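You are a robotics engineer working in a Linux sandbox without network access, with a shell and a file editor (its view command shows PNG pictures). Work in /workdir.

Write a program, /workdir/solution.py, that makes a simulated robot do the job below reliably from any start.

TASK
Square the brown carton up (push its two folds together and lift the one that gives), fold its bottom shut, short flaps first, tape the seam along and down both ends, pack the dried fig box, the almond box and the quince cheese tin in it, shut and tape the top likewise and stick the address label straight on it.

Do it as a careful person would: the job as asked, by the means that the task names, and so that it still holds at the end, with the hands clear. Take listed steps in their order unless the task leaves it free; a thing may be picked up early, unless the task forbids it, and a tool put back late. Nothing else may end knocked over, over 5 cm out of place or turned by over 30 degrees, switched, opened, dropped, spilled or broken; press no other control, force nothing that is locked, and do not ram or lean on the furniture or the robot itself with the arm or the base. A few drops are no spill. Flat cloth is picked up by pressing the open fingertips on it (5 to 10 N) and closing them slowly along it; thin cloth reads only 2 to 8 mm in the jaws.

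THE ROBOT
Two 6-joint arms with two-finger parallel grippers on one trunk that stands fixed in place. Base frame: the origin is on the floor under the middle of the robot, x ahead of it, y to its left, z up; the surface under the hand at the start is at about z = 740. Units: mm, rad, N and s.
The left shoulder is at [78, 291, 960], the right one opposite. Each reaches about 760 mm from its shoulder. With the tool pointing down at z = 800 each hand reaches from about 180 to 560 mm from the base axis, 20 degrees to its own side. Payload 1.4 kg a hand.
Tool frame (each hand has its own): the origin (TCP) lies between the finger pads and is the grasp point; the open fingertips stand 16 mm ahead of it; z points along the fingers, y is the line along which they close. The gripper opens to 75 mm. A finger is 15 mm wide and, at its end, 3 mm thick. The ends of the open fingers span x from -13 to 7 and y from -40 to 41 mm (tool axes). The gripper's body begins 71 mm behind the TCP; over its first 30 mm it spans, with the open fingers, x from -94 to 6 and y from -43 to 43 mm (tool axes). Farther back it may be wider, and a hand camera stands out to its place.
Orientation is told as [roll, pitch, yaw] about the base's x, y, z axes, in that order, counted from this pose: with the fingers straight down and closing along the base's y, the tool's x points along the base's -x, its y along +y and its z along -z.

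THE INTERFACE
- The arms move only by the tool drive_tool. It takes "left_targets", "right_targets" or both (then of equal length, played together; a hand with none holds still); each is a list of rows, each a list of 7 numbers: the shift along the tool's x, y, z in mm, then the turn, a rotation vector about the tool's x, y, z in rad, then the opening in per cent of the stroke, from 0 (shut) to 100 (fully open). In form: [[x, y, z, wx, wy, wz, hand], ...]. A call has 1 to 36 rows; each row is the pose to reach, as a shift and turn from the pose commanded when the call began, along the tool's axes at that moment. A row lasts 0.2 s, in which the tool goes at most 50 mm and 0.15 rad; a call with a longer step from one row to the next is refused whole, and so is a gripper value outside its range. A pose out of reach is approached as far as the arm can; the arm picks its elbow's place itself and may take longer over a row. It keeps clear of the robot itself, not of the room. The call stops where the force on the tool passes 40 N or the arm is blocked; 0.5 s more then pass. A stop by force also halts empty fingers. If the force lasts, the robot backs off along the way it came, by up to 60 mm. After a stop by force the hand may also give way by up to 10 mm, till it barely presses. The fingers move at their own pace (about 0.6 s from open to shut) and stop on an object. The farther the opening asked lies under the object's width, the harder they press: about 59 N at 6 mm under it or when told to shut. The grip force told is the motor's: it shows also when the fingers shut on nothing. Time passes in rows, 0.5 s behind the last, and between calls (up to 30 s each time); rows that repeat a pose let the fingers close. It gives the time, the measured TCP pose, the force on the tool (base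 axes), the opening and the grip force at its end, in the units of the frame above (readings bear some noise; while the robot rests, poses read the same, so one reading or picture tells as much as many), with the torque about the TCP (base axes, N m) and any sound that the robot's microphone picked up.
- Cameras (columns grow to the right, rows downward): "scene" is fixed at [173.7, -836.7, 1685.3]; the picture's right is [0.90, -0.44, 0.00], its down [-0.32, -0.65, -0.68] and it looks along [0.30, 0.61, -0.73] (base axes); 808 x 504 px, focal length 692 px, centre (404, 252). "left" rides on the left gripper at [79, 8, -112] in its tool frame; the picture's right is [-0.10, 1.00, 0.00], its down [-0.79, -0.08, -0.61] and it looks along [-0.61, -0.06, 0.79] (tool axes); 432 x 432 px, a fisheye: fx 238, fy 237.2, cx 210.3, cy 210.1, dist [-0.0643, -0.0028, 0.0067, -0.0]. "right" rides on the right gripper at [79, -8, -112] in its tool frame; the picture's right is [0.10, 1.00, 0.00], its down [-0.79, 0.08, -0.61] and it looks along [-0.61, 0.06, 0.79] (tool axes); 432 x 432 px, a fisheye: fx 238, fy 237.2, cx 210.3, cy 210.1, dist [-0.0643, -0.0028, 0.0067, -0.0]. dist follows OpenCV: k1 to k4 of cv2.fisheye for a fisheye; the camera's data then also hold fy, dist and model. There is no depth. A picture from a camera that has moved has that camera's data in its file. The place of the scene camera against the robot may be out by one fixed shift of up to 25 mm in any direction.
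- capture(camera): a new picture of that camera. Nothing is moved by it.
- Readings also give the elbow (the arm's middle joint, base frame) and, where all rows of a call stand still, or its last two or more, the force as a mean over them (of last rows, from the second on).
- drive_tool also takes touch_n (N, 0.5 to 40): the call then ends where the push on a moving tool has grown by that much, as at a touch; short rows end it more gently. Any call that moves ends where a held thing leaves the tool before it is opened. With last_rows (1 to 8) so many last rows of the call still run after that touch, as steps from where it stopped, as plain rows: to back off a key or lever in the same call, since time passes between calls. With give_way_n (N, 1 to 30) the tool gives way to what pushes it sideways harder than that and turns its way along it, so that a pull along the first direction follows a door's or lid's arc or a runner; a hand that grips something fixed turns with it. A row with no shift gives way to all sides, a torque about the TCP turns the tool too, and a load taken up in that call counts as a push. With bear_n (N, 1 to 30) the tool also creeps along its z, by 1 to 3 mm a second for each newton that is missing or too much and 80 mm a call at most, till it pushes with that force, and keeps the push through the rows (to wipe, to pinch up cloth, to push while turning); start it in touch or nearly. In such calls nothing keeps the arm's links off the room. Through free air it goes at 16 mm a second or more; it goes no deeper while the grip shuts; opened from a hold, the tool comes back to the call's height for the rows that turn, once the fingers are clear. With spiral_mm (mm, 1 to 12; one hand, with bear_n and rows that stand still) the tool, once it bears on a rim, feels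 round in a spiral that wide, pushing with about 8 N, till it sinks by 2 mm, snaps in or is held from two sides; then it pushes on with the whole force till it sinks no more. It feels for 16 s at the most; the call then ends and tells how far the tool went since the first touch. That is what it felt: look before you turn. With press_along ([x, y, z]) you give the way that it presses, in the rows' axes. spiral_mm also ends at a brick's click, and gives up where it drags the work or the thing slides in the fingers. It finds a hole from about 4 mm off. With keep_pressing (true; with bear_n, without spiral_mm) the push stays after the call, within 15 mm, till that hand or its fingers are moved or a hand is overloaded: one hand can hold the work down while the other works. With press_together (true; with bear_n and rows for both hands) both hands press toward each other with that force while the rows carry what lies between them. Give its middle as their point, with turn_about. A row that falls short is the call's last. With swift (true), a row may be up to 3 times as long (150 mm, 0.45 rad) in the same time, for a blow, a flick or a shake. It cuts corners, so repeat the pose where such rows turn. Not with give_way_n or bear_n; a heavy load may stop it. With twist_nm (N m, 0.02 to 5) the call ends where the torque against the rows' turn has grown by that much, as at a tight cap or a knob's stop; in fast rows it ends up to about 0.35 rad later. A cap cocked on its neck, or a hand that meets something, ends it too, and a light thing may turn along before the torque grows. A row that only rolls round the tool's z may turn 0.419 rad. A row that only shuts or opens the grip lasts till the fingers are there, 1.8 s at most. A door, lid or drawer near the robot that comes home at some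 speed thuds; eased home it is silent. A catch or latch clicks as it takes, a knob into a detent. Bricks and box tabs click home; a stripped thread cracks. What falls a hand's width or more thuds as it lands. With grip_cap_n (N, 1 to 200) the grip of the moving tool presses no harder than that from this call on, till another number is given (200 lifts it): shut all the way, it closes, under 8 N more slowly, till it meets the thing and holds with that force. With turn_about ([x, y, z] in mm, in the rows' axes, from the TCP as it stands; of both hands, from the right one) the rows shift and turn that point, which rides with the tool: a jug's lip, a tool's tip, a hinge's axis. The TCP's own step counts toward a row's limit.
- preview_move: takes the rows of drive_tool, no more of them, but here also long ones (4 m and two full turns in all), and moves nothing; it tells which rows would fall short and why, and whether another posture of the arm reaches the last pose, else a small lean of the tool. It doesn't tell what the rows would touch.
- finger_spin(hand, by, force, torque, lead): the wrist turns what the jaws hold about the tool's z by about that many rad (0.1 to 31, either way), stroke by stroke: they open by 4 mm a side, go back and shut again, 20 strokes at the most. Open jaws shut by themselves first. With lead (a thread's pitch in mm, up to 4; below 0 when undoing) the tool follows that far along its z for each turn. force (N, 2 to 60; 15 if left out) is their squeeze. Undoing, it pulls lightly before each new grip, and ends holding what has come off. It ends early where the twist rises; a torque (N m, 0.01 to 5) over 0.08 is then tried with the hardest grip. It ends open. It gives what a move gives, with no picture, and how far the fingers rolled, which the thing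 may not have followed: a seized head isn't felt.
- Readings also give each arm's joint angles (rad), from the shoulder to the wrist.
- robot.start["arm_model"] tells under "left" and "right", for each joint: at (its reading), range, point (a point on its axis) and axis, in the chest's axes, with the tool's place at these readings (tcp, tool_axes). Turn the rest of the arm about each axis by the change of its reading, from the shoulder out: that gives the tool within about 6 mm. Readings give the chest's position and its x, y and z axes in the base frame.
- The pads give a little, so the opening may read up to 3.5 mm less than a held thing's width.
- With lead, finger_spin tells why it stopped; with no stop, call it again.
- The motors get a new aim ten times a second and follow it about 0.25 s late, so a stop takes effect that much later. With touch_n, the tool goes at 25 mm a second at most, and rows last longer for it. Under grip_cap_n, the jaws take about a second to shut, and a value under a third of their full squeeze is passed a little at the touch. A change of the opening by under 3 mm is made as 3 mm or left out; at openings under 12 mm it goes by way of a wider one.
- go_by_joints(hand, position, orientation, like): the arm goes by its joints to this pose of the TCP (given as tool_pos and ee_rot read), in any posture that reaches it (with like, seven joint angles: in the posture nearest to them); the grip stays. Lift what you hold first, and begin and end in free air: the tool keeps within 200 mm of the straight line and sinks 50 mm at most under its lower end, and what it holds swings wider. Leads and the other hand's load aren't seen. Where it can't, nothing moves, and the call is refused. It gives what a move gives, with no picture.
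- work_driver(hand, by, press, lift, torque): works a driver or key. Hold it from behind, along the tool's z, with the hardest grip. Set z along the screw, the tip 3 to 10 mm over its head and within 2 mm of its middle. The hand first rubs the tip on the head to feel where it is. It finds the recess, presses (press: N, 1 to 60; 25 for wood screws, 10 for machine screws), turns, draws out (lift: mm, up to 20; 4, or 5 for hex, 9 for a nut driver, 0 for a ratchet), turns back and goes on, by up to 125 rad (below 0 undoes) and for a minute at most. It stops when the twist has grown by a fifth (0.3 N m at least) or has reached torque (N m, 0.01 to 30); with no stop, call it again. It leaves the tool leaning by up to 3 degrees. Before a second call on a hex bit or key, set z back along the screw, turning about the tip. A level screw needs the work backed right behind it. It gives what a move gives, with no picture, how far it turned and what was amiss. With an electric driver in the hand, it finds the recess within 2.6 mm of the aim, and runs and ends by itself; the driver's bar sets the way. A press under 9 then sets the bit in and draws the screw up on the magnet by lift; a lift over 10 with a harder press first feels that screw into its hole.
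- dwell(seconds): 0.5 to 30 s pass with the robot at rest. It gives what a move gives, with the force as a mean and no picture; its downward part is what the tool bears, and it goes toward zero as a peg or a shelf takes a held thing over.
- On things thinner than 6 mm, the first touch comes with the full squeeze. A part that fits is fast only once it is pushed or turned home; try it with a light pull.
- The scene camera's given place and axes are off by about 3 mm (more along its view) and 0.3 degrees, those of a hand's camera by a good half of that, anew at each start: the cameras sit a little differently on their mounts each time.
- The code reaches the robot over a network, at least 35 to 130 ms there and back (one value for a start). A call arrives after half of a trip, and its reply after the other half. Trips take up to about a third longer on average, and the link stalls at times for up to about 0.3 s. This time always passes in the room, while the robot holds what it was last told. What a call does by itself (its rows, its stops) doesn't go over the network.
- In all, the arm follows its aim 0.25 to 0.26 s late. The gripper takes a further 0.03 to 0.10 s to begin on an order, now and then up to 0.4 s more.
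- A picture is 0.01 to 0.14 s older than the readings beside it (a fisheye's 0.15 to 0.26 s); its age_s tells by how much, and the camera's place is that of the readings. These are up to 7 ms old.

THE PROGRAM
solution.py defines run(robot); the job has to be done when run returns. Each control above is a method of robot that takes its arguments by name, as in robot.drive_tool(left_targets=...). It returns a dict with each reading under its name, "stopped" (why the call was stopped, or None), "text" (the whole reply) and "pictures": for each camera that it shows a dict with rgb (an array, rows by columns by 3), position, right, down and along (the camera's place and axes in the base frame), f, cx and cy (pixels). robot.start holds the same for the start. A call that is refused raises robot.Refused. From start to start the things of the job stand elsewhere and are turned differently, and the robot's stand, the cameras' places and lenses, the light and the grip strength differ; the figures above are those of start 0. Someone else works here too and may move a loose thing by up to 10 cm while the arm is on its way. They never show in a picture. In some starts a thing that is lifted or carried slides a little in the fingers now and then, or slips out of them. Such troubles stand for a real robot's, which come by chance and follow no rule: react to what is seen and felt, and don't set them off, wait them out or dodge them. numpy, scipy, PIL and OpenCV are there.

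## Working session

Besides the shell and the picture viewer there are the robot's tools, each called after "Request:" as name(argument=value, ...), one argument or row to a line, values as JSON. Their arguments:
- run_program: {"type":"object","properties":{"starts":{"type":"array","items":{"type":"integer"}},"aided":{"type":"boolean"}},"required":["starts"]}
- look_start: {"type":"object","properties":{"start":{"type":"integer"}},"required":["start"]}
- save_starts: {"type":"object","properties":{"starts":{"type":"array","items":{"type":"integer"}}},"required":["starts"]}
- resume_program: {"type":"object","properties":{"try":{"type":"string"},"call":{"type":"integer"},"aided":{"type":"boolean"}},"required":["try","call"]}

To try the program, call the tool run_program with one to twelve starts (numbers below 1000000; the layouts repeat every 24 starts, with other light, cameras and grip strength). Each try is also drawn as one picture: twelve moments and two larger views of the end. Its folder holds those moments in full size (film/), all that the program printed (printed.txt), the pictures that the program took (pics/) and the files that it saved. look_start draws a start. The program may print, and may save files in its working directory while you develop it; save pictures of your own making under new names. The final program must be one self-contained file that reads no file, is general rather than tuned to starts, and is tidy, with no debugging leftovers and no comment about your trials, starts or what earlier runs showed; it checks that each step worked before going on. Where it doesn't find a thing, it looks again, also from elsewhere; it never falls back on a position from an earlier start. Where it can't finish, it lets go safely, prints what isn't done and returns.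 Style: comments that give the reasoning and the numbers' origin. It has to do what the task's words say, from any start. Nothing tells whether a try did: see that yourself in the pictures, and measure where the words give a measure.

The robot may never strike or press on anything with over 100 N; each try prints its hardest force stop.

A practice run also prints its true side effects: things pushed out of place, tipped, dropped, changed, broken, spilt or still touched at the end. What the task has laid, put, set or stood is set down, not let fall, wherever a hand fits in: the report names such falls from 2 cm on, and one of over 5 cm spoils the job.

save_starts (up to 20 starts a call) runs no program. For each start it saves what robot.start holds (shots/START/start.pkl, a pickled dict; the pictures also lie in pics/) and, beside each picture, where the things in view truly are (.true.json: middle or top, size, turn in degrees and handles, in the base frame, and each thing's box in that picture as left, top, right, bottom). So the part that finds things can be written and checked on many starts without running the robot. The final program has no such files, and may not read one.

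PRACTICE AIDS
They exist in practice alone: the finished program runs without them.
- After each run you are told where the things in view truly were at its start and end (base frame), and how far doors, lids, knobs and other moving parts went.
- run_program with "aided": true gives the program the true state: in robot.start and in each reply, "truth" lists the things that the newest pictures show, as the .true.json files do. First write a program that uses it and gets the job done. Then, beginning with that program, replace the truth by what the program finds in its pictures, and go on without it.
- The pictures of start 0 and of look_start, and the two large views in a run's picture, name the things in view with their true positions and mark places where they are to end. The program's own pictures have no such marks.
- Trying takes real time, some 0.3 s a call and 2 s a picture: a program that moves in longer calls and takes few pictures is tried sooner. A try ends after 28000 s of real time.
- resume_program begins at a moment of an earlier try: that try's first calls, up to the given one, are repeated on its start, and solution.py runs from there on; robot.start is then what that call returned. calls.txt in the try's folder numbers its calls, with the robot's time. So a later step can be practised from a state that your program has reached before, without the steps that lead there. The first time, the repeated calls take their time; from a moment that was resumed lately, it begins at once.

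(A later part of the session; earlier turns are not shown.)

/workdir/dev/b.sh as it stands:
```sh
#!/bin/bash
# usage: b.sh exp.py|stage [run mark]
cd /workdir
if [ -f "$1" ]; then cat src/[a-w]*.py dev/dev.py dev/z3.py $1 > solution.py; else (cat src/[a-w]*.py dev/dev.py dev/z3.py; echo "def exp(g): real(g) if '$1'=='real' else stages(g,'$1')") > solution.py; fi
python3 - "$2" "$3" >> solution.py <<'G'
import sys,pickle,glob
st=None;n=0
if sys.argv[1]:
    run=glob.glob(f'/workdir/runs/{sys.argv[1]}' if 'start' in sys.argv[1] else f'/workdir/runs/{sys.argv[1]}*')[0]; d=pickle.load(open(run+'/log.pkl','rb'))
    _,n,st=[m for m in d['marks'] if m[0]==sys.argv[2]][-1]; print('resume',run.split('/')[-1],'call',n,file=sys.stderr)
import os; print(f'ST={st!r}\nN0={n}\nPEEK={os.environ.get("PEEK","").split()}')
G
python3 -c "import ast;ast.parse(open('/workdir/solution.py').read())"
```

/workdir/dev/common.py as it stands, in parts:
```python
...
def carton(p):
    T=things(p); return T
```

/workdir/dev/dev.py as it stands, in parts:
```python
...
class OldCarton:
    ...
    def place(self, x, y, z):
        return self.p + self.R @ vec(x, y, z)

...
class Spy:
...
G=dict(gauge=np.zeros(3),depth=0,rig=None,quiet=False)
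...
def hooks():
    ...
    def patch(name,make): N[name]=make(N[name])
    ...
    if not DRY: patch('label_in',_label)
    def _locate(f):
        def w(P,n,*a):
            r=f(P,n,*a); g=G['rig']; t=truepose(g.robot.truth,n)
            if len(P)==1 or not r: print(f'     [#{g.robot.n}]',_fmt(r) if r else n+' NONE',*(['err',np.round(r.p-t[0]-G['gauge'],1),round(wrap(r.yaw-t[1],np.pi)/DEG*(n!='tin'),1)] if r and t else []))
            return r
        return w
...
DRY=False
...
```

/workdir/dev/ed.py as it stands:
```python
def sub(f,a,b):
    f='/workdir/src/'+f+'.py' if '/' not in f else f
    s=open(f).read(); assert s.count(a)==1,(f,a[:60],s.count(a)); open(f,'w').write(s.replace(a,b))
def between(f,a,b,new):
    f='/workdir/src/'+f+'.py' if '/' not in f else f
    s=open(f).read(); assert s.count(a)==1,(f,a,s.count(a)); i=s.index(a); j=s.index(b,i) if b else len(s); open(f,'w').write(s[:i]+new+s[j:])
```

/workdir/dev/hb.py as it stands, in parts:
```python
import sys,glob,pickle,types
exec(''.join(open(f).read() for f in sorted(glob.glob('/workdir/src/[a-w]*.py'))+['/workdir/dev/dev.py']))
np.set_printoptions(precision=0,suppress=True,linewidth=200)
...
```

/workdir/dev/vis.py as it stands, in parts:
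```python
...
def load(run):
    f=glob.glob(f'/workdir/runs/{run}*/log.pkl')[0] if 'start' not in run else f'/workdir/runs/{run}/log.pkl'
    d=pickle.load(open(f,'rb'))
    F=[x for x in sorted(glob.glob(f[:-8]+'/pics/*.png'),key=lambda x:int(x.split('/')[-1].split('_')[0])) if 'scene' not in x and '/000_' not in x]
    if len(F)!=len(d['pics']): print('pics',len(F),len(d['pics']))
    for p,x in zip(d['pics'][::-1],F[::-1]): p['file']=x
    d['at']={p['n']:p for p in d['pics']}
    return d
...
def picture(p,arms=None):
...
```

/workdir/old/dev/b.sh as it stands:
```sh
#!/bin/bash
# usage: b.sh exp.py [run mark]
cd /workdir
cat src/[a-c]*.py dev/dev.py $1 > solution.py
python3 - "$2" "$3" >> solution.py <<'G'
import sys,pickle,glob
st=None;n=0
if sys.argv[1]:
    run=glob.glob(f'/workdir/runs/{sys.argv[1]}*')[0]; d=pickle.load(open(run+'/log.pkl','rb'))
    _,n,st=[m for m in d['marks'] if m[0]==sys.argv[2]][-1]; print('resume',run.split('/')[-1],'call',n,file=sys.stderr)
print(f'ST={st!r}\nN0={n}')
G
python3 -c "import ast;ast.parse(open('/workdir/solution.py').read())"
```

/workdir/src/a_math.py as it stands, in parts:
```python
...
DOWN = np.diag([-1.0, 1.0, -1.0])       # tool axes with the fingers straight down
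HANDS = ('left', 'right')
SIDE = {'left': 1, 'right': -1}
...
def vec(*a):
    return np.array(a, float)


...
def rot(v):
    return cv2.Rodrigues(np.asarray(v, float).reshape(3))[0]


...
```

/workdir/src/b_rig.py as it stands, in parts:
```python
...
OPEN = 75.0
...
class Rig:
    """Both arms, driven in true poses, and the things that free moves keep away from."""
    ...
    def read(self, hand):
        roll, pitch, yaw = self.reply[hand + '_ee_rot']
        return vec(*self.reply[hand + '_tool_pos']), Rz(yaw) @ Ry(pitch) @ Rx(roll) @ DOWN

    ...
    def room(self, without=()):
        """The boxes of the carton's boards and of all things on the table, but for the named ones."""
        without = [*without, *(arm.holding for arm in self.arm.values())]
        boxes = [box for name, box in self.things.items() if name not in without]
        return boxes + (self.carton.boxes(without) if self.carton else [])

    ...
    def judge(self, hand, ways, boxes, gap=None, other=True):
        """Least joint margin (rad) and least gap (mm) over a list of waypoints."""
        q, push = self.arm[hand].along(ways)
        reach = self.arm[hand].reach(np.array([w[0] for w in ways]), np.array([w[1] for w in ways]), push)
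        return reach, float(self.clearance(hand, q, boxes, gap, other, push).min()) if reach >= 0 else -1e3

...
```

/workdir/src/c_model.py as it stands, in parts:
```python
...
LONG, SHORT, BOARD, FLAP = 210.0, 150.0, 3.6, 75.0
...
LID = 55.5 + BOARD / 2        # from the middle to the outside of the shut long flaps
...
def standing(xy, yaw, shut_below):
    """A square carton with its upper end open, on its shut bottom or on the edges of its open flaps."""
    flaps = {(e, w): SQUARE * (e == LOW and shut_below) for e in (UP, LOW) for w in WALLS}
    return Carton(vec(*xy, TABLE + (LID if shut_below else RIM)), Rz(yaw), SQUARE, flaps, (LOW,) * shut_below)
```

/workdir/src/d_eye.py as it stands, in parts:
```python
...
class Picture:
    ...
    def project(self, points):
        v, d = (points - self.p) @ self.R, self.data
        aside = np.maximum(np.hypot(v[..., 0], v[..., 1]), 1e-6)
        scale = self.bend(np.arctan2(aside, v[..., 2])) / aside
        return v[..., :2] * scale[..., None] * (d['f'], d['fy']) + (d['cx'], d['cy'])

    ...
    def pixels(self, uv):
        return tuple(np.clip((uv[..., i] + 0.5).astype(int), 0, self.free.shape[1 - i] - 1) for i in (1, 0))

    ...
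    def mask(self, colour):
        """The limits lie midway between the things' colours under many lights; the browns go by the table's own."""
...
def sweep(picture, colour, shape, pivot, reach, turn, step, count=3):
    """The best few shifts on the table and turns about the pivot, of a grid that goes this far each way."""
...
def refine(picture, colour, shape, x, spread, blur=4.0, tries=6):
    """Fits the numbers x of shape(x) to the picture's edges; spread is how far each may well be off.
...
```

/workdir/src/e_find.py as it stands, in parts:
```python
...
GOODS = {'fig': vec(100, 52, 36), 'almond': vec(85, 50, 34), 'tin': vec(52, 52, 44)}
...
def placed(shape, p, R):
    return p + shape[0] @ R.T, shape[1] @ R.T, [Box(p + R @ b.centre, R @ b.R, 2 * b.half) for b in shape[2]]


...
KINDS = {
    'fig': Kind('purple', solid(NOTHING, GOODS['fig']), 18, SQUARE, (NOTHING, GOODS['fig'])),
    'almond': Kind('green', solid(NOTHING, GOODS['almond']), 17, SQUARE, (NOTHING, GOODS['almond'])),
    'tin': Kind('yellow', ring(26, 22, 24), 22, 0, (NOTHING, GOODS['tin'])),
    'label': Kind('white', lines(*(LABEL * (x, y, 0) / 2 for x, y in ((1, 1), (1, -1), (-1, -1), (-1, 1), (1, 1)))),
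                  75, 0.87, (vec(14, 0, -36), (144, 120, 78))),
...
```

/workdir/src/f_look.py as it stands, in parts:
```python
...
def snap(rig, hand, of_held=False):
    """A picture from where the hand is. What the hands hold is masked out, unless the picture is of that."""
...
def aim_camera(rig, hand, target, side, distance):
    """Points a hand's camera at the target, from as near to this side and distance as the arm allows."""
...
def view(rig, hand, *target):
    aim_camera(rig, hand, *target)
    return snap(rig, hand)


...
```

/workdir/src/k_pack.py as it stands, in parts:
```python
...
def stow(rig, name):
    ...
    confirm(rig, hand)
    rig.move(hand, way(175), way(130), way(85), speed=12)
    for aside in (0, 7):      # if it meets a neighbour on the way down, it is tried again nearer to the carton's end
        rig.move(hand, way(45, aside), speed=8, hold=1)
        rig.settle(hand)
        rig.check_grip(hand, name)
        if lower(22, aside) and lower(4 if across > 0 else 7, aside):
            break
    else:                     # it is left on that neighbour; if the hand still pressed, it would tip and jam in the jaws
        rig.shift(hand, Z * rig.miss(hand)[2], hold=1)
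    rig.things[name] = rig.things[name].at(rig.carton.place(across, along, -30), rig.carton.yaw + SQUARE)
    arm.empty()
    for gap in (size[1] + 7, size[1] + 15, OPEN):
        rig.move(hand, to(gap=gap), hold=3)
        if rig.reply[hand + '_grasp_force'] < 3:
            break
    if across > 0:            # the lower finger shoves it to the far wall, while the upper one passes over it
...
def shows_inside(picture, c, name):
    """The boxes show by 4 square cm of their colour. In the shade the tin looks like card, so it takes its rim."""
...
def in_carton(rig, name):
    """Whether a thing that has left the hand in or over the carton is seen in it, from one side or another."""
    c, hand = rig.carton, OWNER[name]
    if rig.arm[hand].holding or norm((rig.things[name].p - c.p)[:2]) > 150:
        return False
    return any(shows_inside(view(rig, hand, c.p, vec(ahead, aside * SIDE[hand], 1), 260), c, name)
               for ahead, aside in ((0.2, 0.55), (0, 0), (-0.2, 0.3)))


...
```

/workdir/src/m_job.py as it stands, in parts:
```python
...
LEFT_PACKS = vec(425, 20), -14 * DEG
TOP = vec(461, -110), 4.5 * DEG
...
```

```bash
cd /workdir && export OMP_NUM_THREADS=1 && python3 - <<'E'
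exec(open('dev/ed.py').read())
sub('k_pack',"# it is left on that neighbour; if the hand still pressed, it would tip and jam in the jaws","# it is left on that neighbour; under a push it would tip and jam in the jaws")
s=open('dev/dev.py').read()
s=s.replace("    def _locate(f):","""    def _inside(f):
        def w(picture,c,name):
            if name=='tin':
                p = c.place(0, 0, 2 * BOARD - LID + GOODS[name][2] / 2); rim = lambda x: placed(KINDS[name].shape, p + x[:3], rot(x[3:]))
                v=[round(refine(picture, 'brown', rim, (x, y, 0, 0, 0, 0), (6, 6, 4, 0.1, 0.1, 0.01)).share,2) for x, y, _ in sweep(picture, 'brown', rim(np.zeros(6)), p, 80, 0, 5)]
            else: v=picture.mask(KINDS[name].colour)[picture.pixels(picture.project(np.array([c.place(x, y, -12) for x, y in product(range(-65, 66, 5), range(-95, 96, 5))])))].sum()
            r=f(picture,c,name); print(f'     [#{G["rig"].robot.n}] inside',name,r,*np.ravel(v)); return r
        return w
    if not DRY: patch('shows_inside',_inside)
    def _locate(f):""",1)
open('dev/dev.py','w').write(s)
E
sed -n 47p dev/fake.py | cut -c1-900; grep -n "grip_width" dev/fake.py | cut -c1-260
```

```text
ns.update(snap=lambda *a:None,carton_in=lambda p,c,*a:_F(c),carton_near=lambda p,c,*a:_F(c),find=_find,search=lambda g,h,n,p:g.things[n],measure_grip=lambda *a:None,swing=lambda s,w:s[0][1].flaps[UP,w],refit=lambda p,c:_F(c),taped=lambda g,*a:[g.touched.clear()],in_carton=lambda g,n:not g.arm[OWNER[n]].holding and norm((g.things[n].p-g.carton.p)[:2])<150 and not aim_camera(g,OWNER[n],g.carton.p,Z,260),show=lambda *a:None)
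23:            e=s.r[h+'_ee_rot']; R=Rz(e[2])@Ry(e[1])@Rx(e[0])@DOWN; s.put(h,s.r[h+'_tool_pos']+R@t[-1,:3],R@rot(t[-1,3:6])); n=len(t); s.r[h+'_grip_width']=t[-1,6]*.75
```

```bash
cd /workdir && export OMP_NUM_THREADS=1 && sed -i "23s/s.r\[h+'_grip_width'\]=/s.r[h+'_grasp_force']=0; s.r[h+'_grip_width']=/" dev/fake.py && dev/b.sh done && timeout 500 python3 dev/fake.py -q 5 2>&1 | tail -3; python3 - <<'E'
exec(open('/workdir/dev/vis.py').read())
# reach and room of the three checking views
class R0: pass
import glob
d=pickle.load(open('/workdir/shots/0/start.pkl','rb')) if glob.glob('/workdir/shots/0/start.pkl') else None
r=R0(); r.start=d; g=Rig(r)
for hand,(xy,yaw) in (('left',LEFT_PACKS),('right',TOP)):
    g.carton=standing(xy,yaw,True)
    for h in HANDS: g.arm[h].aim=(vec(310,330*SIDE[h],985),DOWN)
    for ahead,aside in ((0.2, 0.55), (0, 0), (-0.2, 0.3)):
        def tr(h,w): 
            cam=w[0]+w[1]@g.arm[h].fixing[0]; print(hand,ahead,aside,np.round(cam-g.carton.p),np.round(g.judge(h,[w],g.room(),OPEN),2))
        g.travel=tr; g.wait=lambda s:None
        aim_camera(g,hand,g.carton.p,vec(ahead,aside*SIDE[hand],1),260)
E
```

```text
  put right gun@[ 692 -362]-14 t=1489 #600
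== mark done call 606 t=1499 cpu 37
sim 1502 cpu 36
left 0.2 0.55 [-51. 129. 220.] [ 0.32 28.77]
left 0 0 [-103.   79.  225.] [ 0.43 21.52]
left -0.2 0.3 [-111.   83.  220.] [ 0.56 30.52]
right 0.2 0.55 [ -51. -127.  221.] [ 0.23 24.98]
right 0 0 [-117.  -56.  225.] [ 0.47 22.9 ]
right -0.2 0.3 [-109.  -90.  218.] [ 0.52 27.26]
```

```bash
cd /workdir && export OMP_NUM_THREADS=1 && python3 - <<'E'
exec(open('dev/ed.py').read())
sub('k_pack','''is seen in it, from one side or another."""''','''is seen in it, from here or from its end."""''')
sub('k_pack','''    return any(shows_inside(view(rig, hand, c.p, vec(ahead, aside * SIDE[hand], 1), 260), c, name)
               for ahead, aside in ((0.2, 0.55), (0, 0), (-0.2, 0.3)))
''','''    return (shows_inside(snap(rig, hand), c, name)
            or shows_inside(view(rig, hand, c.p, vec(0.2, 0.55 * SIDE[hand], 1), 260), c, name))
''')
E
awk 'length>120' src/*.py
dev/b.sh done && timeout 500 python3 dev/fake.py -q 11 2>&1 | tail -2; dev/b.sh real; sed -n '/^def stick_label/,$p' src/l_label.py
```

```text
== mark done call 588 t=1454 cpu 33
sim 1456 cpu 32
def stick_label(rig):
    lay_label(rig)
    press_label(rig)
```

Request:
run_program(
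  starts=[149,154,155,156,157,158,159,160,161,162,163,164],
  aided=true,
)

```text
start 149: the program ran to its end; ended at 1297 s after 603 calls; force stops 0; side effects: parcel figs was dropped, not set down; dried fig box was let fall 15 cm into its place; picture: runs/092_start149/film.png
truly, at the start (base frame, mm): brown carton middle [493.0, -60.0, 742.0], turned -59.0 degrees; dried fig box middle [426.0, 212.0, 758.0], turned -62.0 degrees; brown carton inside top [451.0, -86.0, 818.0], turned -59.0 degrees; almond box middle [483.0, 339.0, 757.0], turned 179.0 degrees; quince cheese tin middle [409.0, -233.0, 762.0], turned -91.0 degrees; address label middle [651.0, 280.0, 815.0], turned -85.0 degrees; brown carton left bottom flap middle [401.0, -81.0, 748.0], turned to 0.0 degrees (shut 90.0, open 0.0); brown carton front bottom flap middle [413.0, -109.0, 742.0], turned to 0.0 degrees (shut 90.0, open 0.0); brown carton left wall middle [478.0, -34.0, 748.0], turned to 2.0 degrees (shut 90.0, open 0.0); brown carton back bottom flap middle [492.0, -237.0, 751.0], turned to 0.0 degrees (shut 90.0, open 0.0); brown carton left top flap middle [555.0, 12.0, 748.0], turned to 0.0 degrees (shut 90.0, open 0.0); brown carton right bottom flap middle [511.0, -261.0, 744.0], turned to -0.0 degrees (shut 90.0, open 0.0); brown carton front top flap middle [574.0, -11.0, 742.0], turned to 0.0 degrees (shut 90.0, open 0.0); brown carton back wall middle [572.0, -188.0, 751.0], turned to 178.0 degrees (shut 90.0, open 0.0); brown carton back top flap middle [652.0, -139.0, 751.0], turned to 0.0 degrees (shut 90.0, open 0.0)
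truly, at the end (base frame, mm): brown carton middle [533.0, -102.0, 798.0], turned -86.0 degrees; dried fig box middle [415.0, -92.0, 773.0], turned 107.0 degrees; almond box middle [438.0, -174.0, 789.0], turned -82.0 degrees; quince cheese tin middle [458.0, -72.0, 773.0], turned -72.0 degrees; address label middle [651.0, 280.0, 815.0], turned -85.0 degrees; brown carton right top flap middle [464.0, -217.0, 887.0], turned to -0.1 degrees (shut 90.0, open 0.0); brown carton back top flap middle [379.0, -118.0, 891.0], turned to -1.4 degrees (shut 90.0, open 0.0); brown carton right wall middle [464.0, -217.0, 797.0], turned to 87.4 degrees (shut 90.0, open 0.0); brown carton back wall middle [380.0, -118.0, 797.0], turned to 92.6 degrees (shut 90.0, open 0.0); brown carton front top flap middle [533.0, -102.0, 891.0], turned to 0.5 degrees (shut 90.0, open 0.0); brown carton left top flap middle [449.0, -3.0, 887.0], turned to -0.8 degrees (shut 90.0, open 0.0); brown carton left wall middle [450.0, -3.0, 797.0], turned to 87.4 degrees (shut 90.0, open 0.0); red tape gun middle [643.0, -373.0, 769.0], turned -12.0 degrees; label feeder middle [677.0, 283.0, 777.0], turned -85.0 degrees
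truly, parts that move: brown carton left bottom flap turns from 90 (shut) to 0 (open) degrees: 0 at the start, 0 to 149.9 on the way, 89.7 at the end; brown carton front bottom flap turns from 90 (shut) to 0 (open) degrees: 0 at the start, -1.4 to 90.4 on the way, 90 at the end; brown carton left wall turns from 90 (shut) to 0 (open) degrees: 2 at the start, 2 to 134 on the way, 87.4 at the end; brown carton back bottom flap turns from 90 (shut) to 0 (open) degrees: 0 at the start, -15.7 to 90.4 on the way, 89.9 at the end; brown carton left top flap turns from 90 (shut) to 0 (open) degrees: 0 at the start, -0.8 to 0 on the way, -0.8 at the end; brown carton right bottom flap turns from 90 (shut) to 0 (open) degrees: -0 at the start, -0.1 to 154.2 on the way, 89.7 at the end; brown carton front top flap turns from 90 (shut) to 0 (open) degrees: 0 at the start, -2.4 to 2.2 on the way, 0.5 at the end; brown carton back wall turns from 90 (shut) to 0 (open) degrees: 178 at the start, 46 to 178 on the way, 92.6 at the end

start 154: the program ran to its end; ended at 1774 s after 793 calls; force stops 0; side effects: none; picture: runs/092_start154/film.png
truly, at the start (base frame, mm): brown carton middle [355.0, -99.0, 742.0], turned -84.0 degrees; dried fig box middle [484.0, 162.0, 758.0], turned -32.0 degrees; brown carton inside top [306.0, -104.0, 818.0], turned -84.0 degrees; almond box middle [384.0, 282.0, 757.0], turned -125.0 degrees; quince cheese tin middle [351.0, -393.0, 762.0], turned -100.0 degrees; address label middle [611.0, 134.0, 815.0], turned -95.0 degrees; brown carton left bottom flap middle [262.0, -78.0, 748.0], turned to 0.0 degrees (shut 90.0, open 0.0); brown carton front bottom flap middle [262.0, -109.0, 742.0], turned to 0.0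 degrees (shut 90.0, open 0.0); brown carton left wall middle [352.0, -69.0, 748.0], turned to 2.0 degrees (shut 90.0, open 0.0); brown carton back bottom flap middle [277.0, -258.0, 751.0], turned to 0.0 degrees (shut 90.0, open 0.0); brown carton back wall middle [370.0, -248.0, 751.0], turned to 178.0 degrees (shut 90.0, open 0.0); brown carton right bottom flap middle [284.0, -287.0, 744.0], turned to -0.0 degrees (shut 90.0, open 0.0); brown carton left top flap middle [441.0, -60.0, 748.0], turned to 0.0 degrees (shut 90.0, open 0.0); brown carton right wall middle [373.0, -278.0, 744.0], turned to 2.0 degrees (shut 90.0, open 0.0); brown carton front top flap middle [448.0, -89.0, 742.0], turned to 0.0 degrees (shut 90.0, open 0.0); brown carton back top flap middle [464.0, -238.0, 751.0], turned to 0.0 degrees (shut 90.0, open 0.0)
truly, at the end (base frame, mm): brown carton middle [539.0, -103.0, 797.0], turned -88.0 degrees; dried fig box middle [510.0, -109.0, 765.0], turned 94.0 degrees; address label middle [492.0, -104.0, 855.0], turned -178.0 degrees; brown carton right top flap middle [465.0, -176.0, 847.0], turned to 92.6 degrees (shut 90.0, open 0.0); brown carton right wall middle [466.0, -214.0, 797.0], turned to 89.1 degrees (shut 90.0, open 0.0); brown carton back top flap middle [423.0, -110.0, 853.0], turned to 90.3 degrees (shut 90.0, open 0.0); brown carton back wall middle [385.0, -112.0, 797.0], turned to 90.9 degrees (shut 90.0, open 0.0); brown carton front top flap middle [501.0, -105.0, 853.0], turned to 90.4 degrees (shut 90.0, open 0.0); brown carton left top flap middle [460.0, -39.0, 846.0], turned to 94.6 degrees (shut 90.0, open 0.0); red tape gun middle [568.0, -455.0, 769.0], turned 3.0 degrees; brown carton left wall middle [457.0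, -1.0, 797.0], turned to 89.1 degrees (shut 90.0, open 0.0); label feeder middle [637.0, 131.0, 777.0], turned -95.0 degrees
truly, parts that move: brown carton left bottom flap turns from 90 (shut) to 0 (open) degrees: 0 at the start, -0.4 to 155.6 on the way, 89.7 at the end; brown carton front bottom flap turns from 90 (shut) to 0 (open) degrees: 0 at the start, -1.5 to 90.6 on the way, 90 at the end; brown carton left wall turns from 90 (shut) to 0 (open) degrees: 2 at the start, 2 to 135 on the way, 89.1 at the end; brown carton back bottom flap turns from 90 (shut) to 0 (open) degrees: 0 at the start, -15.4 to 90.5 on the way, 90 at the end; brown carton back wall turns from 90 (shut) to 0 (open) degrees: 178 at the start, 45 to 178 on the way, 90.9 at the end; brown carton right bottom flap turns from 90 (shut) to 0 (open) degrees: -0 at the start, -0 to 155.2 on the way, 89.7 at the end; brown carton left top flap turns from 90 (shut) to 0 (open) degrees: 0 at the start, -0.7 to 155.9 on the way, 94.6 at the end; brown carton right wall turns from 90 (shut) to 0 (open) degrees: 2 at the start, 2 to 135 on the way, 89.1 at the end

start 155: the program ran to its end; ended at 1651 s after 736 calls; force stops 0; side effects: none; picture: runs/092_start155/film.png
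truly, at the start (base frame, mm): dried fig box middle [432.0, 224.0, 758.0], turned 21.0 degrees; brown carton inside top [399.0, 0.0, 818.0], turned -83.0 degrees; almond box middle [370.0, 332.0, 757.0], turned 104.0 degrees; quince cheese tin middle [313.0, -281.0, 762.0], turned -98.0 degrees; address label middle [599.0, 269.0, 815.0], turned -92.0 degrees; brown carton back bottom flap middle [373.0, -154.0, 751.0], turned to 0.0 degrees (shut 90.0, open 0.0); brown carton front bottom flap middle [355.0, -6.0, 742.0], turned to 0.0 degrees (shut 90.0, open 0.0); brown carton left bottom flap middle [355.0, 25.0, 748.0], turned to 0.0 degrees (shut 90.0, open 0.0); brown carton right bottom flap middle [380.0, -184.0, 744.0], turned to -0.0 degrees (shut 90.0, open 0.0); brown carton back wall middle [466.0, -143.0, 751.0], turned to 178.0 degrees (shut 90.0, open 0.0); brown carton left wall middle [445.0, 35.0, 748.0], turned to 2.0 degrees (shut 90.0, open 0.0); brown carton right wall middle [469.0, -174.0, 744.0], turned to 2.0 degrees (shut 90.0, open 0.0); brown carton back top flap middle [559.0, -132.0, 751.0], turned to 0.0 degrees (shut 90.0, open 0.0); brown carton front top flap middle [541.0, 16.0, 742.0], turned to 0.0 degrees (shut 90.0, open 0.0); brown carton left top flap middle [534.0, 46.0, 748.0], turned to 0.0 degrees (shut 90.0, open 0.0); brown carton right top flap middle [559.0, -163.0, 744.0], turned to -0.0 degrees (shut 90.0, open 0.0)
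truly, at the end (base frame, mm): brown carton middle [536.0, -113.0, 797.0], turned -87.0 degrees; address label middle [492.0, -118.0, 855.0], turned -177.0 degrees; brown carton right top flap middle [462.0, -189.0, 848.0], turned to 92.4 degrees (shut 90.0, open 0.0); brown carton right wall middle [465.0, -227.0, 797.0], turned to 87.6 degrees (shut 90.0, open 0.0); brown carton back top flap middle [421.0, -125.0, 853.0], turned to 90.2 degrees (shut 90.0, open 0.0); brown carton back wall middle [383.0, -127.0, 797.0], turned to 92.4 degrees (shut 90.0, open 0.0); red tape gun middle [501.0, -373.0, 769.0], turned 1.0 degrees; brown carton front top flap middle [498.0, -115.0, 853.0], turned to 90.2 degrees (shut 90.0, open 0.0); brown carton left top flap middle [457.0, -51.0, 846.0], turned to 94.2 degrees (shut 90.0, open 0.0); label feeder middle [625.0, 268.0, 777.0], turned -92.0 degrees; brown carton left wall middle [454.0, -13.0, 797.0], turned to 87.6 degrees (shut 90.0, open 0.0)
truly, parts that move: brown carton back bottom flap turns from 90 (shut) to 0 (open) degrees: 0 at the start, -15.4 to 90.4 on the way, 90 at the end; brown carton front bottom flap turns from 90 (shut) to 0 (open) degrees: 0 at the start, -1.7 to 90.4 on the way, 90 at the end; brown carton left bottom flap turns from 90 (shut) to 0 (open) degrees: 0 at the start, -0.2 to 150.8 on the way, 89.7 at the end; brown carton right bottom flap turns from 90 (shut) to 0 (open) degrees: -0 at the start, -0 to 155.9 on the way, 89.7 at the end; brown carton back wall turns from 90 (shut) to 0 (open) degrees: 178 at the start, 45.5 to 178 on the way, 92.4 at the end; brown carton left wall turns from 90 (shut) to 0 (open) degrees: 2 at the start, 2 to 134.5 on the way, 87.6 at the end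; brown carton right wall turns from 90 (shut) to 0 (open) degrees: 2 at the start, 2 to 134.5 on the way, 87.6 at the end; brown carton back top flap turns from 90 (shut) to 0 (open) degrees: 0 at the start, -0.6 to 90.4 on the way, 90.2 at the end

start 156: the program ran to its end; ended at 1809 s after 825 calls; force stops 0; side effects: none; picture: runs/092_start156/film.png
truly, at the start (base frame, mm): dried fig box middle [420.0, 107.0, 758.0], turned -9.0 degrees; brown carton inside top [390.0, -55.0, 818.0], turned -90.0 degrees; almond box middle [300.0, 199.0, 757.0], turned -146.0 degrees; quince cheese tin middle [335.0, -385.0, 762.0], turned -90.0 degrees; address label middle [545.0, 200.0, 815.0], turned -90.0 degrees; brown carton back bottom flap middle [346.0, -205.0, 751.0], turned to 0.0 degrees (shut 90.0, open 0.0); brown carton right bottom flap middle [350.0, -235.0, 744.0], turned to -0.0 degrees (shut 90.0, open 0.0); brown carton back wall middle [440.0, -205.0, 751.0], turned to 178.0 degrees (shut 90.0, open 0.0); brown carton right wall middle [440.0, -235.0, 744.0], turned to 2.0 degrees (shut 90.0, open 0.0); brown carton front bottom flap middle [346.0, -55.0, 742.0], turned to 0.0 degrees (shut 90.0, open 0.0); brown carton left bottom flap middle [350.0, -25.0, 748.0], turned to 0.0 degrees (shut 90.0, open 0.0); brown carton left wall middle [440.0, -25.0, 748.0], turned to 2.0 degrees (shut 90.0, open 0.0); brown carton back top flap middle [534.0, -205.0, 751.0], turned to 0.0 degrees (shut 90.0, open 0.0); brown carton right top flap middle [530.0, -235.0, 744.0], turned to -0.0 degrees (shut 90.0, open 0.0); brown carton front top flap middle [534.0, -55.0, 742.0], turned to 0.0 degrees (shut 90.0, open 0.0);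 brown carton left top flap middle [530.0, -25.0, 748.0], turned to 0.0 degrees (shut 90.0, open 0.0)
truly, at the end (base frame, mm): brown carton middle [547.0, -100.0, 797.0], turned -86.0 degrees; address label middle [503.0, -109.0, 855.0], turned -176.0 degrees; brown carton right top flap middle [474.0, -178.0, 848.0], turned to 92.4 degrees (shut 90.0, open 0.0); brown carton right wall middle [479.0, -216.0, 797.0], turned to 87.4 degrees (shut 90.0, open 0.0); brown carton back top flap middle [433.0, -115.0, 853.0], turned to 90.2 degrees (shut 90.0, open 0.0); brown carton back wall middle [395.0, -118.0, 797.0], turned to 92.6 degrees (shut 90.0, open 0.0); red tape gun middle [461.0, -468.0, 769.0], turned 10.0 degrees; brown carton front top flap middle [509.0, -103.0, 853.0], turned to 90.2 degrees (shut 90.0, open 0.0); label feeder middle [571.0, 200.0, 777.0], turned -90.0 degrees; brown carton left wall middle [463.0, -3.0, 797.0], turned to 87.4 degrees (shut 90.0, open 0.0)
truly, parts that move: brown carton back bottom flap turns from 90 (shut) to 0 (open) degrees: 0 at the start, -15.6 to 90.4 on the way, 90 at the end; brown carton right bottom flap turns from 90 (shut) to 0 (open) degrees: -0 at the start, -0 to 152.4 on the way, 89.7 at the end; brown carton back wall turns from 90 (shut) to 0 (open) degrees: 178 at the start, 46.3 to 178 on the way, 92.6 at the end; brown carton right wall turns from 90 (shut) to 0 (open) degrees: 2 at the start, 2 to 133.7 on the way, 87.4 at the end; brown carton front bottom flap turns from 90 (shut) to 0 (open) degrees: 0 at the start, -2.3 to 90.4 on the way, 90 at the end; brown carton left bottom flap turns from 90 (shut) to 0 (open) degrees: 0 at the start, -0.2 to 154 on the way, 89.7 at the end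; brown carton left wall turns from 90 (shut) to 0 (open) degrees: 2 at the start, 2 to 133.7 on the way, 87.4 at the end; brown carton back top flap turns from 90 (shut) to 0 (open) degrees: 0 at the start, -0.7 to 90.4 on the way, 90.2 at the end

start 157: the program ran to its end; ended at 1785 s after 784 calls; force stops 0; side effects: none; picture: runs/092_start157/film.png
truly, at the start (base frame, mm): dried fig box middle [456.0, 193.0, 758.0], turned -76.0 degrees; brown carton inside top [524.0, -52.0, 818.0], turned 176.0 degrees; almond box middle [374.0, 364.0, 757.0], turned 57.0 degrees; quince cheese tin middle [321.0, -308.0, 762.0], turned -108.0 degrees; address label middle [583.0, 195.0, 815.0], turned -107.0 degrees; brown carton back wall middle [371.0, -92.0, 751.0], turned to 178.0 degrees (shut 90.0, open 0.0); brown carton right top flap middle [335.0, -180.0, 744.0], turned to -0.0 degrees (shut 90.0, open 0.0); brown carton back top flap middle [365.0, -186.0, 751.0], turned to 0.0 degrees (shut 90.0, open 0.0); brown carton back bottom flap middle [378.0, 2.0, 751.0], turned to 0.0 degrees (shut 90.0, open 0.0); brown carton front top flap middle [515.0, -196.0, 742.0], turned to 0.0 degrees (shut 90.0, open 0.0); brown carton left wall middle [551.0, -104.0, 748.0], turned to 2.0 degrees (shut 90.0, open 0.0); brown carton front bottom flap middle [527.0, -8.0, 742.0], turned to 0.0 degrees (shut 90.0, open 0.0); brown carton left top flap middle [545.0, -194.0, 748.0], turned to 0.0 degrees (shut 90.0, open 0.0); brown carton left bottom flap middle [557.0, -14.0, 748.0], turned to 0.0 degrees (shut 90.0, open 0.0); label feeder middle [608.0, 187.0, 777.0], turned -107.0 degrees; red tape gun middle [458.0, -453.0, 769.0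], turned -14.0 degrees
truly, at the end (base frame, mm): address label middle [493.0, -107.0, 855.0], turned -178.0 degrees; brown carton right top flap middle [462.0, -178.0, 848.0], turned to 91.8 degrees (shut 90.0, open 0.0); brown carton right wall middle [465.0, -216.0, 797.0], turned to 88.2 degrees (shut 90.0, open 0.0); brown carton back top flap middle [422.0, -113.0, 853.0], turned to 90.1 degrees (shut 90.0, open 0.0); brown carton back wall middle [384.0, -115.0, 797.0], turned to 91.8 degrees (shut 90.0, open 0.0); red tape gun middle [461.0, -454.0, 769.0], turned -14.0 degrees; brown carton front top flap middle [499.0, -105.0, 853.0], turned to 90.3 degrees (shut 90.0, open 0.0); brown carton left top flap middle [458.0, -40.0, 847.0], turned to 93.0 degrees (shut 90.0, open 0.0); label feeder middle [608.0, 187.0, 777.0], turned -107.0 degrees; brown carton left wall middle [456.0, -2.0, 797.0], turned to 88.2 degrees (shut 90.0, open 0.0)
truly, parts that move: brown carton back wall turns from 90 (shut) to 0 (open) degrees: 178 at the start, 46.4 to 178 on the way, 91.8 at the end; brown carton right top flap turns from 90 (shut) to 0 (open) degrees: -0 at the start, -0 to 151.7 on the way, 91.8 at the end; brown carton back top flap turns from 90 (shut) to 0 (open) degrees: 0 at the start, -1.3 to 90.4 on the way, 90.1 at the end; brown carton back bottom flap turns from 90 (shut) to 0 (open) degrees: 0 at the start, -19.3 to 90.5 on the way, 90 at the end; brown carton front top flap turns from 90 (shut) to 0 (open) degrees: 0 at the start, -2.5 to 90.5 on the way, 90.3 at the end; brown carton left wall turns from 90 (shut) to 0 (open) degrees: 2 at the start, 2 to 133.6 on the way, 88.2 at the end; brown carton front bottom flap turns from 90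 (shut) to 0 (open) degrees: 0 at the start, -2.2 to 90.6 on the way, 90 at the end; brown carton left top flap turns from 90 (shut) to 0 (open) degrees: 0 at the start, 0 to 153.3 on the way, 93 at the end

start 158: the program ran to its end; ended at 1757 s after 766 calls; force stops 0; side effects: none; picture: runs/092_start158/film.png
truly, at the start (base frame, mm): dried fig box middle [506.0, 194.0, 758.0], turned 38.0 degrees; brown carton inside top [403.0, -8.0, 818.0], turned -81.0 degrees; almond box middle [583.0, 325.0, 757.0], turned -32.0 degrees; quince cheese tin middle [422.0, -341.0, 762.0], turned -66.0 degrees; address label middle [737.0, 228.0, 815.0], turned -98.0 degrees; brown carton back bottom flap middle [384.0, -163.0, 751.0], turned to 0.0 degrees (shut 90.0, open 0.0); brown carton right bottom flap middle [393.0, -192.0, 744.0], turned to -0.0 degrees (shut 90.0, open 0.0); brown carton front bottom flap middle [359.0, -15.0, 742.0], turned to 0.0 degrees (shut 90.0, open 0.0); brown carton left bottom flap middle [358.0, 16.0, 748.0], turned to 0.0 degrees (shut 90.0, open 0.0); brown carton back wall middle [476.0, -147.0, 751.0], turned to 178.0 degrees (shut 90.0, open 0.0); brown carton right wall middle [481.0, -177.0, 744.0], turned to 2.0 degrees (shut 90.0, open 0.0); brown carton left wall middle [447.0, 30.0, 748.0], turned to 2.0 degrees (shut 90.0, open 0.0); brown carton back top flap middle [569.0, -132.0, 751.0], turned to 0.0 degrees (shut 90.0, open 0.0); brown carton left top flap middle [535.0, 45.0, 748.0], turned to 0.0 degrees (shut 90.0, open 0.0); brown carton right top flap middle [570.0, -162.0, 744.0], turned to -0.0 degrees (shut 90.0, open 0.0); brown carton front top flap middle [544.0, 16.0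, 742.0], turned to 0.0 degrees (shut 90.0, open 0.0)
truly, at the end (base frame, mm): brown carton middle [542.0, -100.0, 797.0], turned -86.0 degrees; address label middle [494.0, -99.0, 855.0], turned -177.0 degrees; brown carton right top flap middle [469.0, -176.0, 847.0], turned to 93.0 degrees (shut 90.0, open 0.0); brown carton right wall middle [473.0, -214.0, 797.0], turned to 88.1 degrees (shut 90.0, open 0.0); brown carton back top flap middle [427.0, -113.0, 853.0], turned to 90.3 degrees (shut 90.0, open 0.0); brown carton back wall middle [389.0, -115.0, 797.0], turned to 91.9 degrees (shut 90.0, open 0.0); brown carton front top flap middle [504.0, -103.0, 853.0], turned to 90.3 degrees (shut 90.0, open 0.0); brown carton left top flap middle [462.0, -39.0, 846.0], turned to 95.0 degrees (shut 90.0, open 0.0); brown carton left wall middle [458.0, -1.0, 797.0], turned to 88.1 degrees (shut 90.0, open 0.0); red tape gun middle [647.0, -353.0, 769.0], turned 29.0 degrees
truly, parts that move: brown carton back bottom flap turns from 90 (shut) to 0 (open) degrees: 0 at the start, -18.8 to 90.4 on the way, 90 at the end; brown carton right bottom flap turns from 90 (shut) to 0 (open) degrees: -0 at the start, -0 to 156.4 on the way, 89.7 at the end; brown carton front bottom flap turns from 90 (shut) to 0 (open) degrees: 0 at the start, -1.7 to 90.4 on the way, 90 at the end; brown carton left bottom flap turns from 90 (shut) to 0 (open) degrees: 0 at the start, -0.2 to 152.7 on the way, 89.7 at the end; brown carton back wall turns from 90 (shut) to 0 (open) degrees: 178 at the start, 45 to 178 on the way, 91.9 at the end; brown carton right wall turns from 90 (shut) to 0 (open) degrees: 2 at the start, 2 to 135 on the way, 88.1 at the end; brown carton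 left wall turns from 90 (shut) to 0 (open) degrees: 2 at the start, 2 to 135 on the way, 88.1 at the end; brown carton back top flap turns from 90 (shut) to 0 (open) degrees: 0 at the start, -0.6 to 90.4 on the way, 90.3 at the end

start 159: the program ran to its end; ended at 1806 s after 790 calls; force stops 0; side effects: none; picture: runs/092_start159/film.png
truly, at the start (base frame, mm): brown carton middle [490.0, -5.0, 742.0], turned -90.0 degrees; dried fig box middle [384.0, 175.0, 758.0], turned 143.0 degrees; brown carton inside top [440.0, -5.0, 818.0], turned -90.0 degrees; almond box middle [428.0, 347.0, 757.0], turned -14.0 degrees; quince cheese tin middle [385.0, -335.0, 762.0], turned -90.0 degrees; address label middle [595.0, 250.0, 815.0], turned -90.0 degrees; brown carton back bottom flap middle [396.0, -155.0, 751.0], turned to 0.0 degrees (shut 90.0, open 0.0); brown carton front bottom flap middle [396.0, -5.0, 742.0], turned to 0.0 degrees (shut 90.0, open 0.0); brown carton right bottom flap middle [400.0, -185.0, 744.0], turned to -0.0 degrees (shut 90.0, open 0.0); brown carton left bottom flap middle [400.0, 25.0, 748.0], turned to 0.0 degrees (shut 90.0, open 0.0); brown carton back wall middle [490.0, -155.0, 751.0], turned to 178.0 degrees (shut 90.0, open 0.0); brown carton right wall middle [490.0, -185.0, 744.0], turned to 2.0 degrees (shut 90.0, open 0.0); brown carton left wall middle [490.0, 25.0, 748.0], turned to 2.0 degrees (shut 90.0, open 0.0); brown carton back top flap middle [584.0, -155.0, 751.0], turned to 0.0 degrees (shut 90.0, open 0.0); brown carton right top flap middle [580.0, -185.0, 744.0], turned to -0.0 degrees (shut 90.0, open 0.0); brown carton front top flap middle [584.0, -5.0, 742.0], turned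 to 0.0 degrees (shut 90.0, open 0.0)
truly, at the end (base frame, mm): brown carton middle [526.0, -96.0, 797.0], turned -86.0 degrees; address label middle [482.0, -100.0, 855.0], turned -177.0 degrees; brown carton right top flap middle [453.0, -172.0, 848.0], turned to 92.1 degrees (shut 90.0, open 0.0); brown carton right wall middle [457.0, -210.0, 797.0], turned to 87.9 degrees (shut 90.0, open 0.0); brown carton back top flap middle [412.0, -109.0, 853.0], turned to 90.3 degrees (shut 90.0, open 0.0); brown carton back wall middle [374.0, -111.0, 797.0], turned to 92.1 degrees (shut 90.0, open 0.0); brown carton front top flap middle [488.0, -99.0, 853.0], turned to 90.3 degrees (shut 90.0, open 0.0); red tape gun middle [513.0, -413.0, 769.0], turned 10.0 degrees; brown carton left top flap middle [447.0, -35.0, 846.0], turned to 95.0 degrees (shut 90.0, open 0.0); label feeder middle [621.0, 250.0, 777.0], turned -90.0 degrees; brown carton left wall middle [443.0, 3.0, 797.0], turned to 87.9 degrees (shut 90.0, open 0.0)
truly, parts that move: brown carton back bottom flap turns from 90 (shut) to 0 (open) degrees: 0 at the start, -14.8 to 90.5 on the way, 90 at the end; brown carton front bottom flap turns from 90 (shut) to 0 (open) degrees: 0 at the start, -1.8 to 90.5 on the way, 90 at the end; brown carton right bottom flap turns from 90 (shut) to 0 (open) degrees: -0 at the start, -0 to 156.5 on the way, 89.7 at the end; brown carton left bottom flap turns from 90 (shut) to 0 (open) degrees: 0 at the start, 0 to 157.8 on the way, 89.7 at the end; brown carton back wall turns from 90 (shut) to 0 (open) degrees: 178 at the start, 45 to 178 on the way, 92.1 at the end; brown carton right wall turns from 90 (shut) to 0 (open) degrees: 2 at the start, 2 to 135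 on the way, 87.9 at the end; brown carton left wall turns from 90 (shut) to 0 (open) degrees: 2 at the start, 2 to 135 on the way, 87.9 at the end; brown carton back top flap turns from 90 (shut) to 0 (open) degrees: 0 at the start, -0.7 to 90.4 on the way, 90.3 at the end

start 160: the program ran to its end; ended at 1781 s after 802 calls; force stops 0; side effects: none; picture: runs/092_start160/film.png
truly, at the start (base frame, mm): dried fig box middle [405.0, 229.0, 758.0], turned -87.0 degrees; brown carton inside top [414.0, 35.0, 818.0], turned -111.0 degrees; almond box middle [285.0, 340.0, 757.0], turned 170.0 degrees; quince cheese tin middle [285.0, -285.0, 762.0], turned -90.0 degrees; address label middle [495.0, 300.0, 815.0], turned -90.0 degrees; brown carton back bottom flap middle [319.0, -89.0, 751.0], turned to 0.0 degrees (shut 90.0, open 0.0); brown carton left bottom flap middle [387.0, 78.0, 748.0], turned to 0.0 degrees (shut 90.0, open 0.0); brown carton right bottom flap middle [312.0, -119.0, 744.0], turned to -0.0 degrees (shut 90.0, open 0.0); brown carton front bottom flap middle [372.0, 51.0, 742.0], turned to 0.0 degrees (shut 90.0, open 0.0); label feeder middle [521.0, 300.0, 777.0], turned -90.0 degrees; brown carton back wall middle [406.0, -123.0, 751.0], turned to 178.0 degrees (shut 90.0, open 0.0); brown carton left wall middle [471.0, 45.0, 748.0], turned to 2.0 degrees (shut 90.0, open 0.0); brown carton right wall middle [396.0, -151.0, 744.0], turned to 2.0 degrees (shut 90.0, open 0.0); brown carton back top flap middle [494.0, -156.0, 751.0], turned to 0.0 degrees (shut 90.0, open 0.0); brown carton right top flap middle [480.0, -183.0, 744.0], turned to -0.0 degrees (shut 90.0, open 0.0); brown carton left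 top flap middle [555.0, 13.0, 748.0], turned to 0.0 degrees (shut 90.0, open 0.0)
truly, at the end (base frame, mm): address label middle [482.0, -104.0, 855.0], turned -177.0 degrees; brown carton right top flap middle [452.0, -181.0, 848.0], turned to 92.1 degrees (shut 90.0, open 0.0); red tape gun middle [413.0, -369.0, 769.0], turned 10.0 degrees; brown carton right wall middle [455.0, -219.0, 797.0], turned to 87.4 degrees (shut 90.0, open 0.0); brown carton back top flap middle [411.0, -117.0, 853.0], turned to 90.2 degrees (shut 90.0, open 0.0); brown carton back wall middle [373.0, -119.0, 797.0], turned to 92.6 degrees (shut 90.0, open 0.0); label feeder middle [521.0, 300.0, 777.0], turned -90.0 degrees; brown carton front top flap middle [488.0, -107.0, 853.0], turned to 90.2 degrees (shut 90.0, open 0.0); brown carton left wall middle [444.0, -5.0, 797.0], turned to 87.4 degrees (shut 90.0, open 0.0)
truly, parts that move: brown carton back bottom flap turns from 90 (shut) to 0 (open) degrees: 0 at the start, -20.9 to 90.4 on the way, 90 at the end; brown carton left bottom flap turns from 90 (shut) to 0 (open) degrees: 0 at the start, 0 to 156.3 on the way, 89.7 at the end; brown carton right bottom flap turns from 90 (shut) to 0 (open) degrees: -0 at the start, -0 to 155.1 on the way, 89.7 at the end; brown carton front bottom flap turns from 90 (shut) to 0 (open) degrees: 0 at the start, -1.8 to 90.4 on the way, 90 at the end; brown carton back wall turns from 90 (shut) to 0 (open) degrees: 178 at the start, 46.5 to 178 on the way, 92.6 at the end; brown carton left wall turns from 90 (shut) to 0 (open) degrees: 2 at the start, 2 to 133.5 on the way, 87.4 at the end; brown carton right wall turns from 90 (shut) to 0 (open) degrees: 2 at the start, 2 to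 133.5 on the way, 87.4 at the end; brown carton back top flap turns from 90 (shut) to 0 (open) degrees: 0 at the start, 0 to 90.4 on the way, 90.2 at the end

start 161: the program ran to its end; ended at 1750 s after 779 calls; force stops 0; side effects: none; picture: runs/092_start161/film.png
truly, at the start (base frame, mm): dried fig box middle [412.0, 169.0, 758.0], turned -85.0 degrees; brown carton inside top [467.0, -19.0, 818.0], turned -109.0 degrees; almond box middle [330.0, 226.0, 757.0], turned -88.0 degrees; quince cheese tin middle [336.0, -329.0, 762.0], turned -78.0 degrees; address label middle [638.0, 217.0, 815.0], turned -61.0 degrees; brown carton back bottom flap middle [377.0, -147.0, 751.0], turned to 0.0 degrees (shut 90.0, open 0.0); brown carton right bottom flap middle [371.0, -177.0, 744.0], turned to -0.0 degrees (shut 90.0, open 0.0); brown carton front bottom flap middle [425.0, -5.0, 742.0], turned to 0.0 degrees (shut 90.0, open 0.0); brown carton back wall middle [466.0, -177.0, 751.0], turned to 178.0 degrees (shut 90.0, open 0.0); brown carton left bottom flap middle [439.0, 22.0, 748.0], turned to 0.0 degrees (shut 90.0, open 0.0); brown carton right wall middle [456.0, -206.0, 744.0], turned to 2.0 degrees (shut 90.0, open 0.0); brown carton left wall middle [524.0, -7.0, 748.0], turned to 2.0 degrees (shut 90.0, open 0.0); brown carton back top flap middle [555.0, -208.0, 751.0], turned to 0.0 degrees (shut 90.0, open 0.0); brown carton right top flap middle [541.0, -235.0, 744.0], turned to -0.0 degrees (shut 90.0, open 0.0); brown carton front top flap middle [603.0, -66.0, 742.0], turned to 0.0 degrees (shut 90.0, open 0.0); brown carton left top flap middle [609.0, -36.0, 748.0], turned to 0.0 degrees (shut 90.0, open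 0.0)
truly, at the end (base frame, mm): brown carton middle [538.0, -99.0, 797.0], turned -87.0 degrees; address label middle [492.0, -99.0, 855.0], turned -178.0 degrees; brown carton right top flap middle [463.0, -174.0, 847.0], turned to 92.5 degrees (shut 90.0, open 0.0); brown carton right wall middle [466.0, -212.0, 797.0], turned to 87.7 degrees (shut 90.0, open 0.0); brown carton back top flap middle [423.0, -110.0, 853.0], turned to 90.2 degrees (shut 90.0, open 0.0); red tape gun middle [436.0, -460.0, 769.0], turned 12.0 degrees; brown carton back wall middle [385.0, -112.0, 797.0], turned to 92.3 degrees (shut 90.0, open 0.0); brown carton front top flap middle [500.0, -101.0, 853.0], turned to 90.2 degrees (shut 90.0, open 0.0); brown carton left top flap middle [460.0, -37.0, 845.0], turned to 95.8 degrees (shut 90.0, open 0.0); brown carton left wall middle [456.0, 1.0, 797.0], turned to 87.7 degrees (shut 90.0, open 0.0); label feeder middle [661.0, 229.0, 777.0], turned -61.0 degrees
truly, parts that move: brown carton back bottom flap turns from 90 (shut) to 0 (open) degrees: 0 at the start, -20.4 to 90.4 on the way, 90 at the end; brown carton right bottom flap turns from 90 (shut) to 0 (open) degrees: -0 at the start, -0 to 154.2 on the way, 89.7 at the end; brown carton front bottom flap turns from 90 (shut) to 0 (open) degrees: 0 at the start, -1.6 to 90.5 on the way, 90 at the end; brown carton back wall turns from 90 (shut) to 0 (open) degrees: 178 at the start, 45 to 178 on the way, 92.3 at the end; brown carton left bottom flap turns from 90 (shut) to 0 (open) degrees: 0 at the start, 0 to 155.8 on the way, 89.7 at the end; brown carton right wall turns from 90 (shut) to 0 (open) degrees: 2 at the start, 2 to 135 on the way, 87.7 at the end;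 brown carton left wall turns from 90 (shut) to 0 (open) degrees: 2 at the start, 2 to 135 on the way, 87.7 at the end; brown carton back top flap turns from 90 (shut) to 0 (open) degrees: 0 at the start, -1.6 to 90.4 on the way, 90.2 at the end

start 162: the program ran to its end; ended at 1939 s after 864 calls; force stops 0; side effects: none; picture: runs/092_start162/film.png
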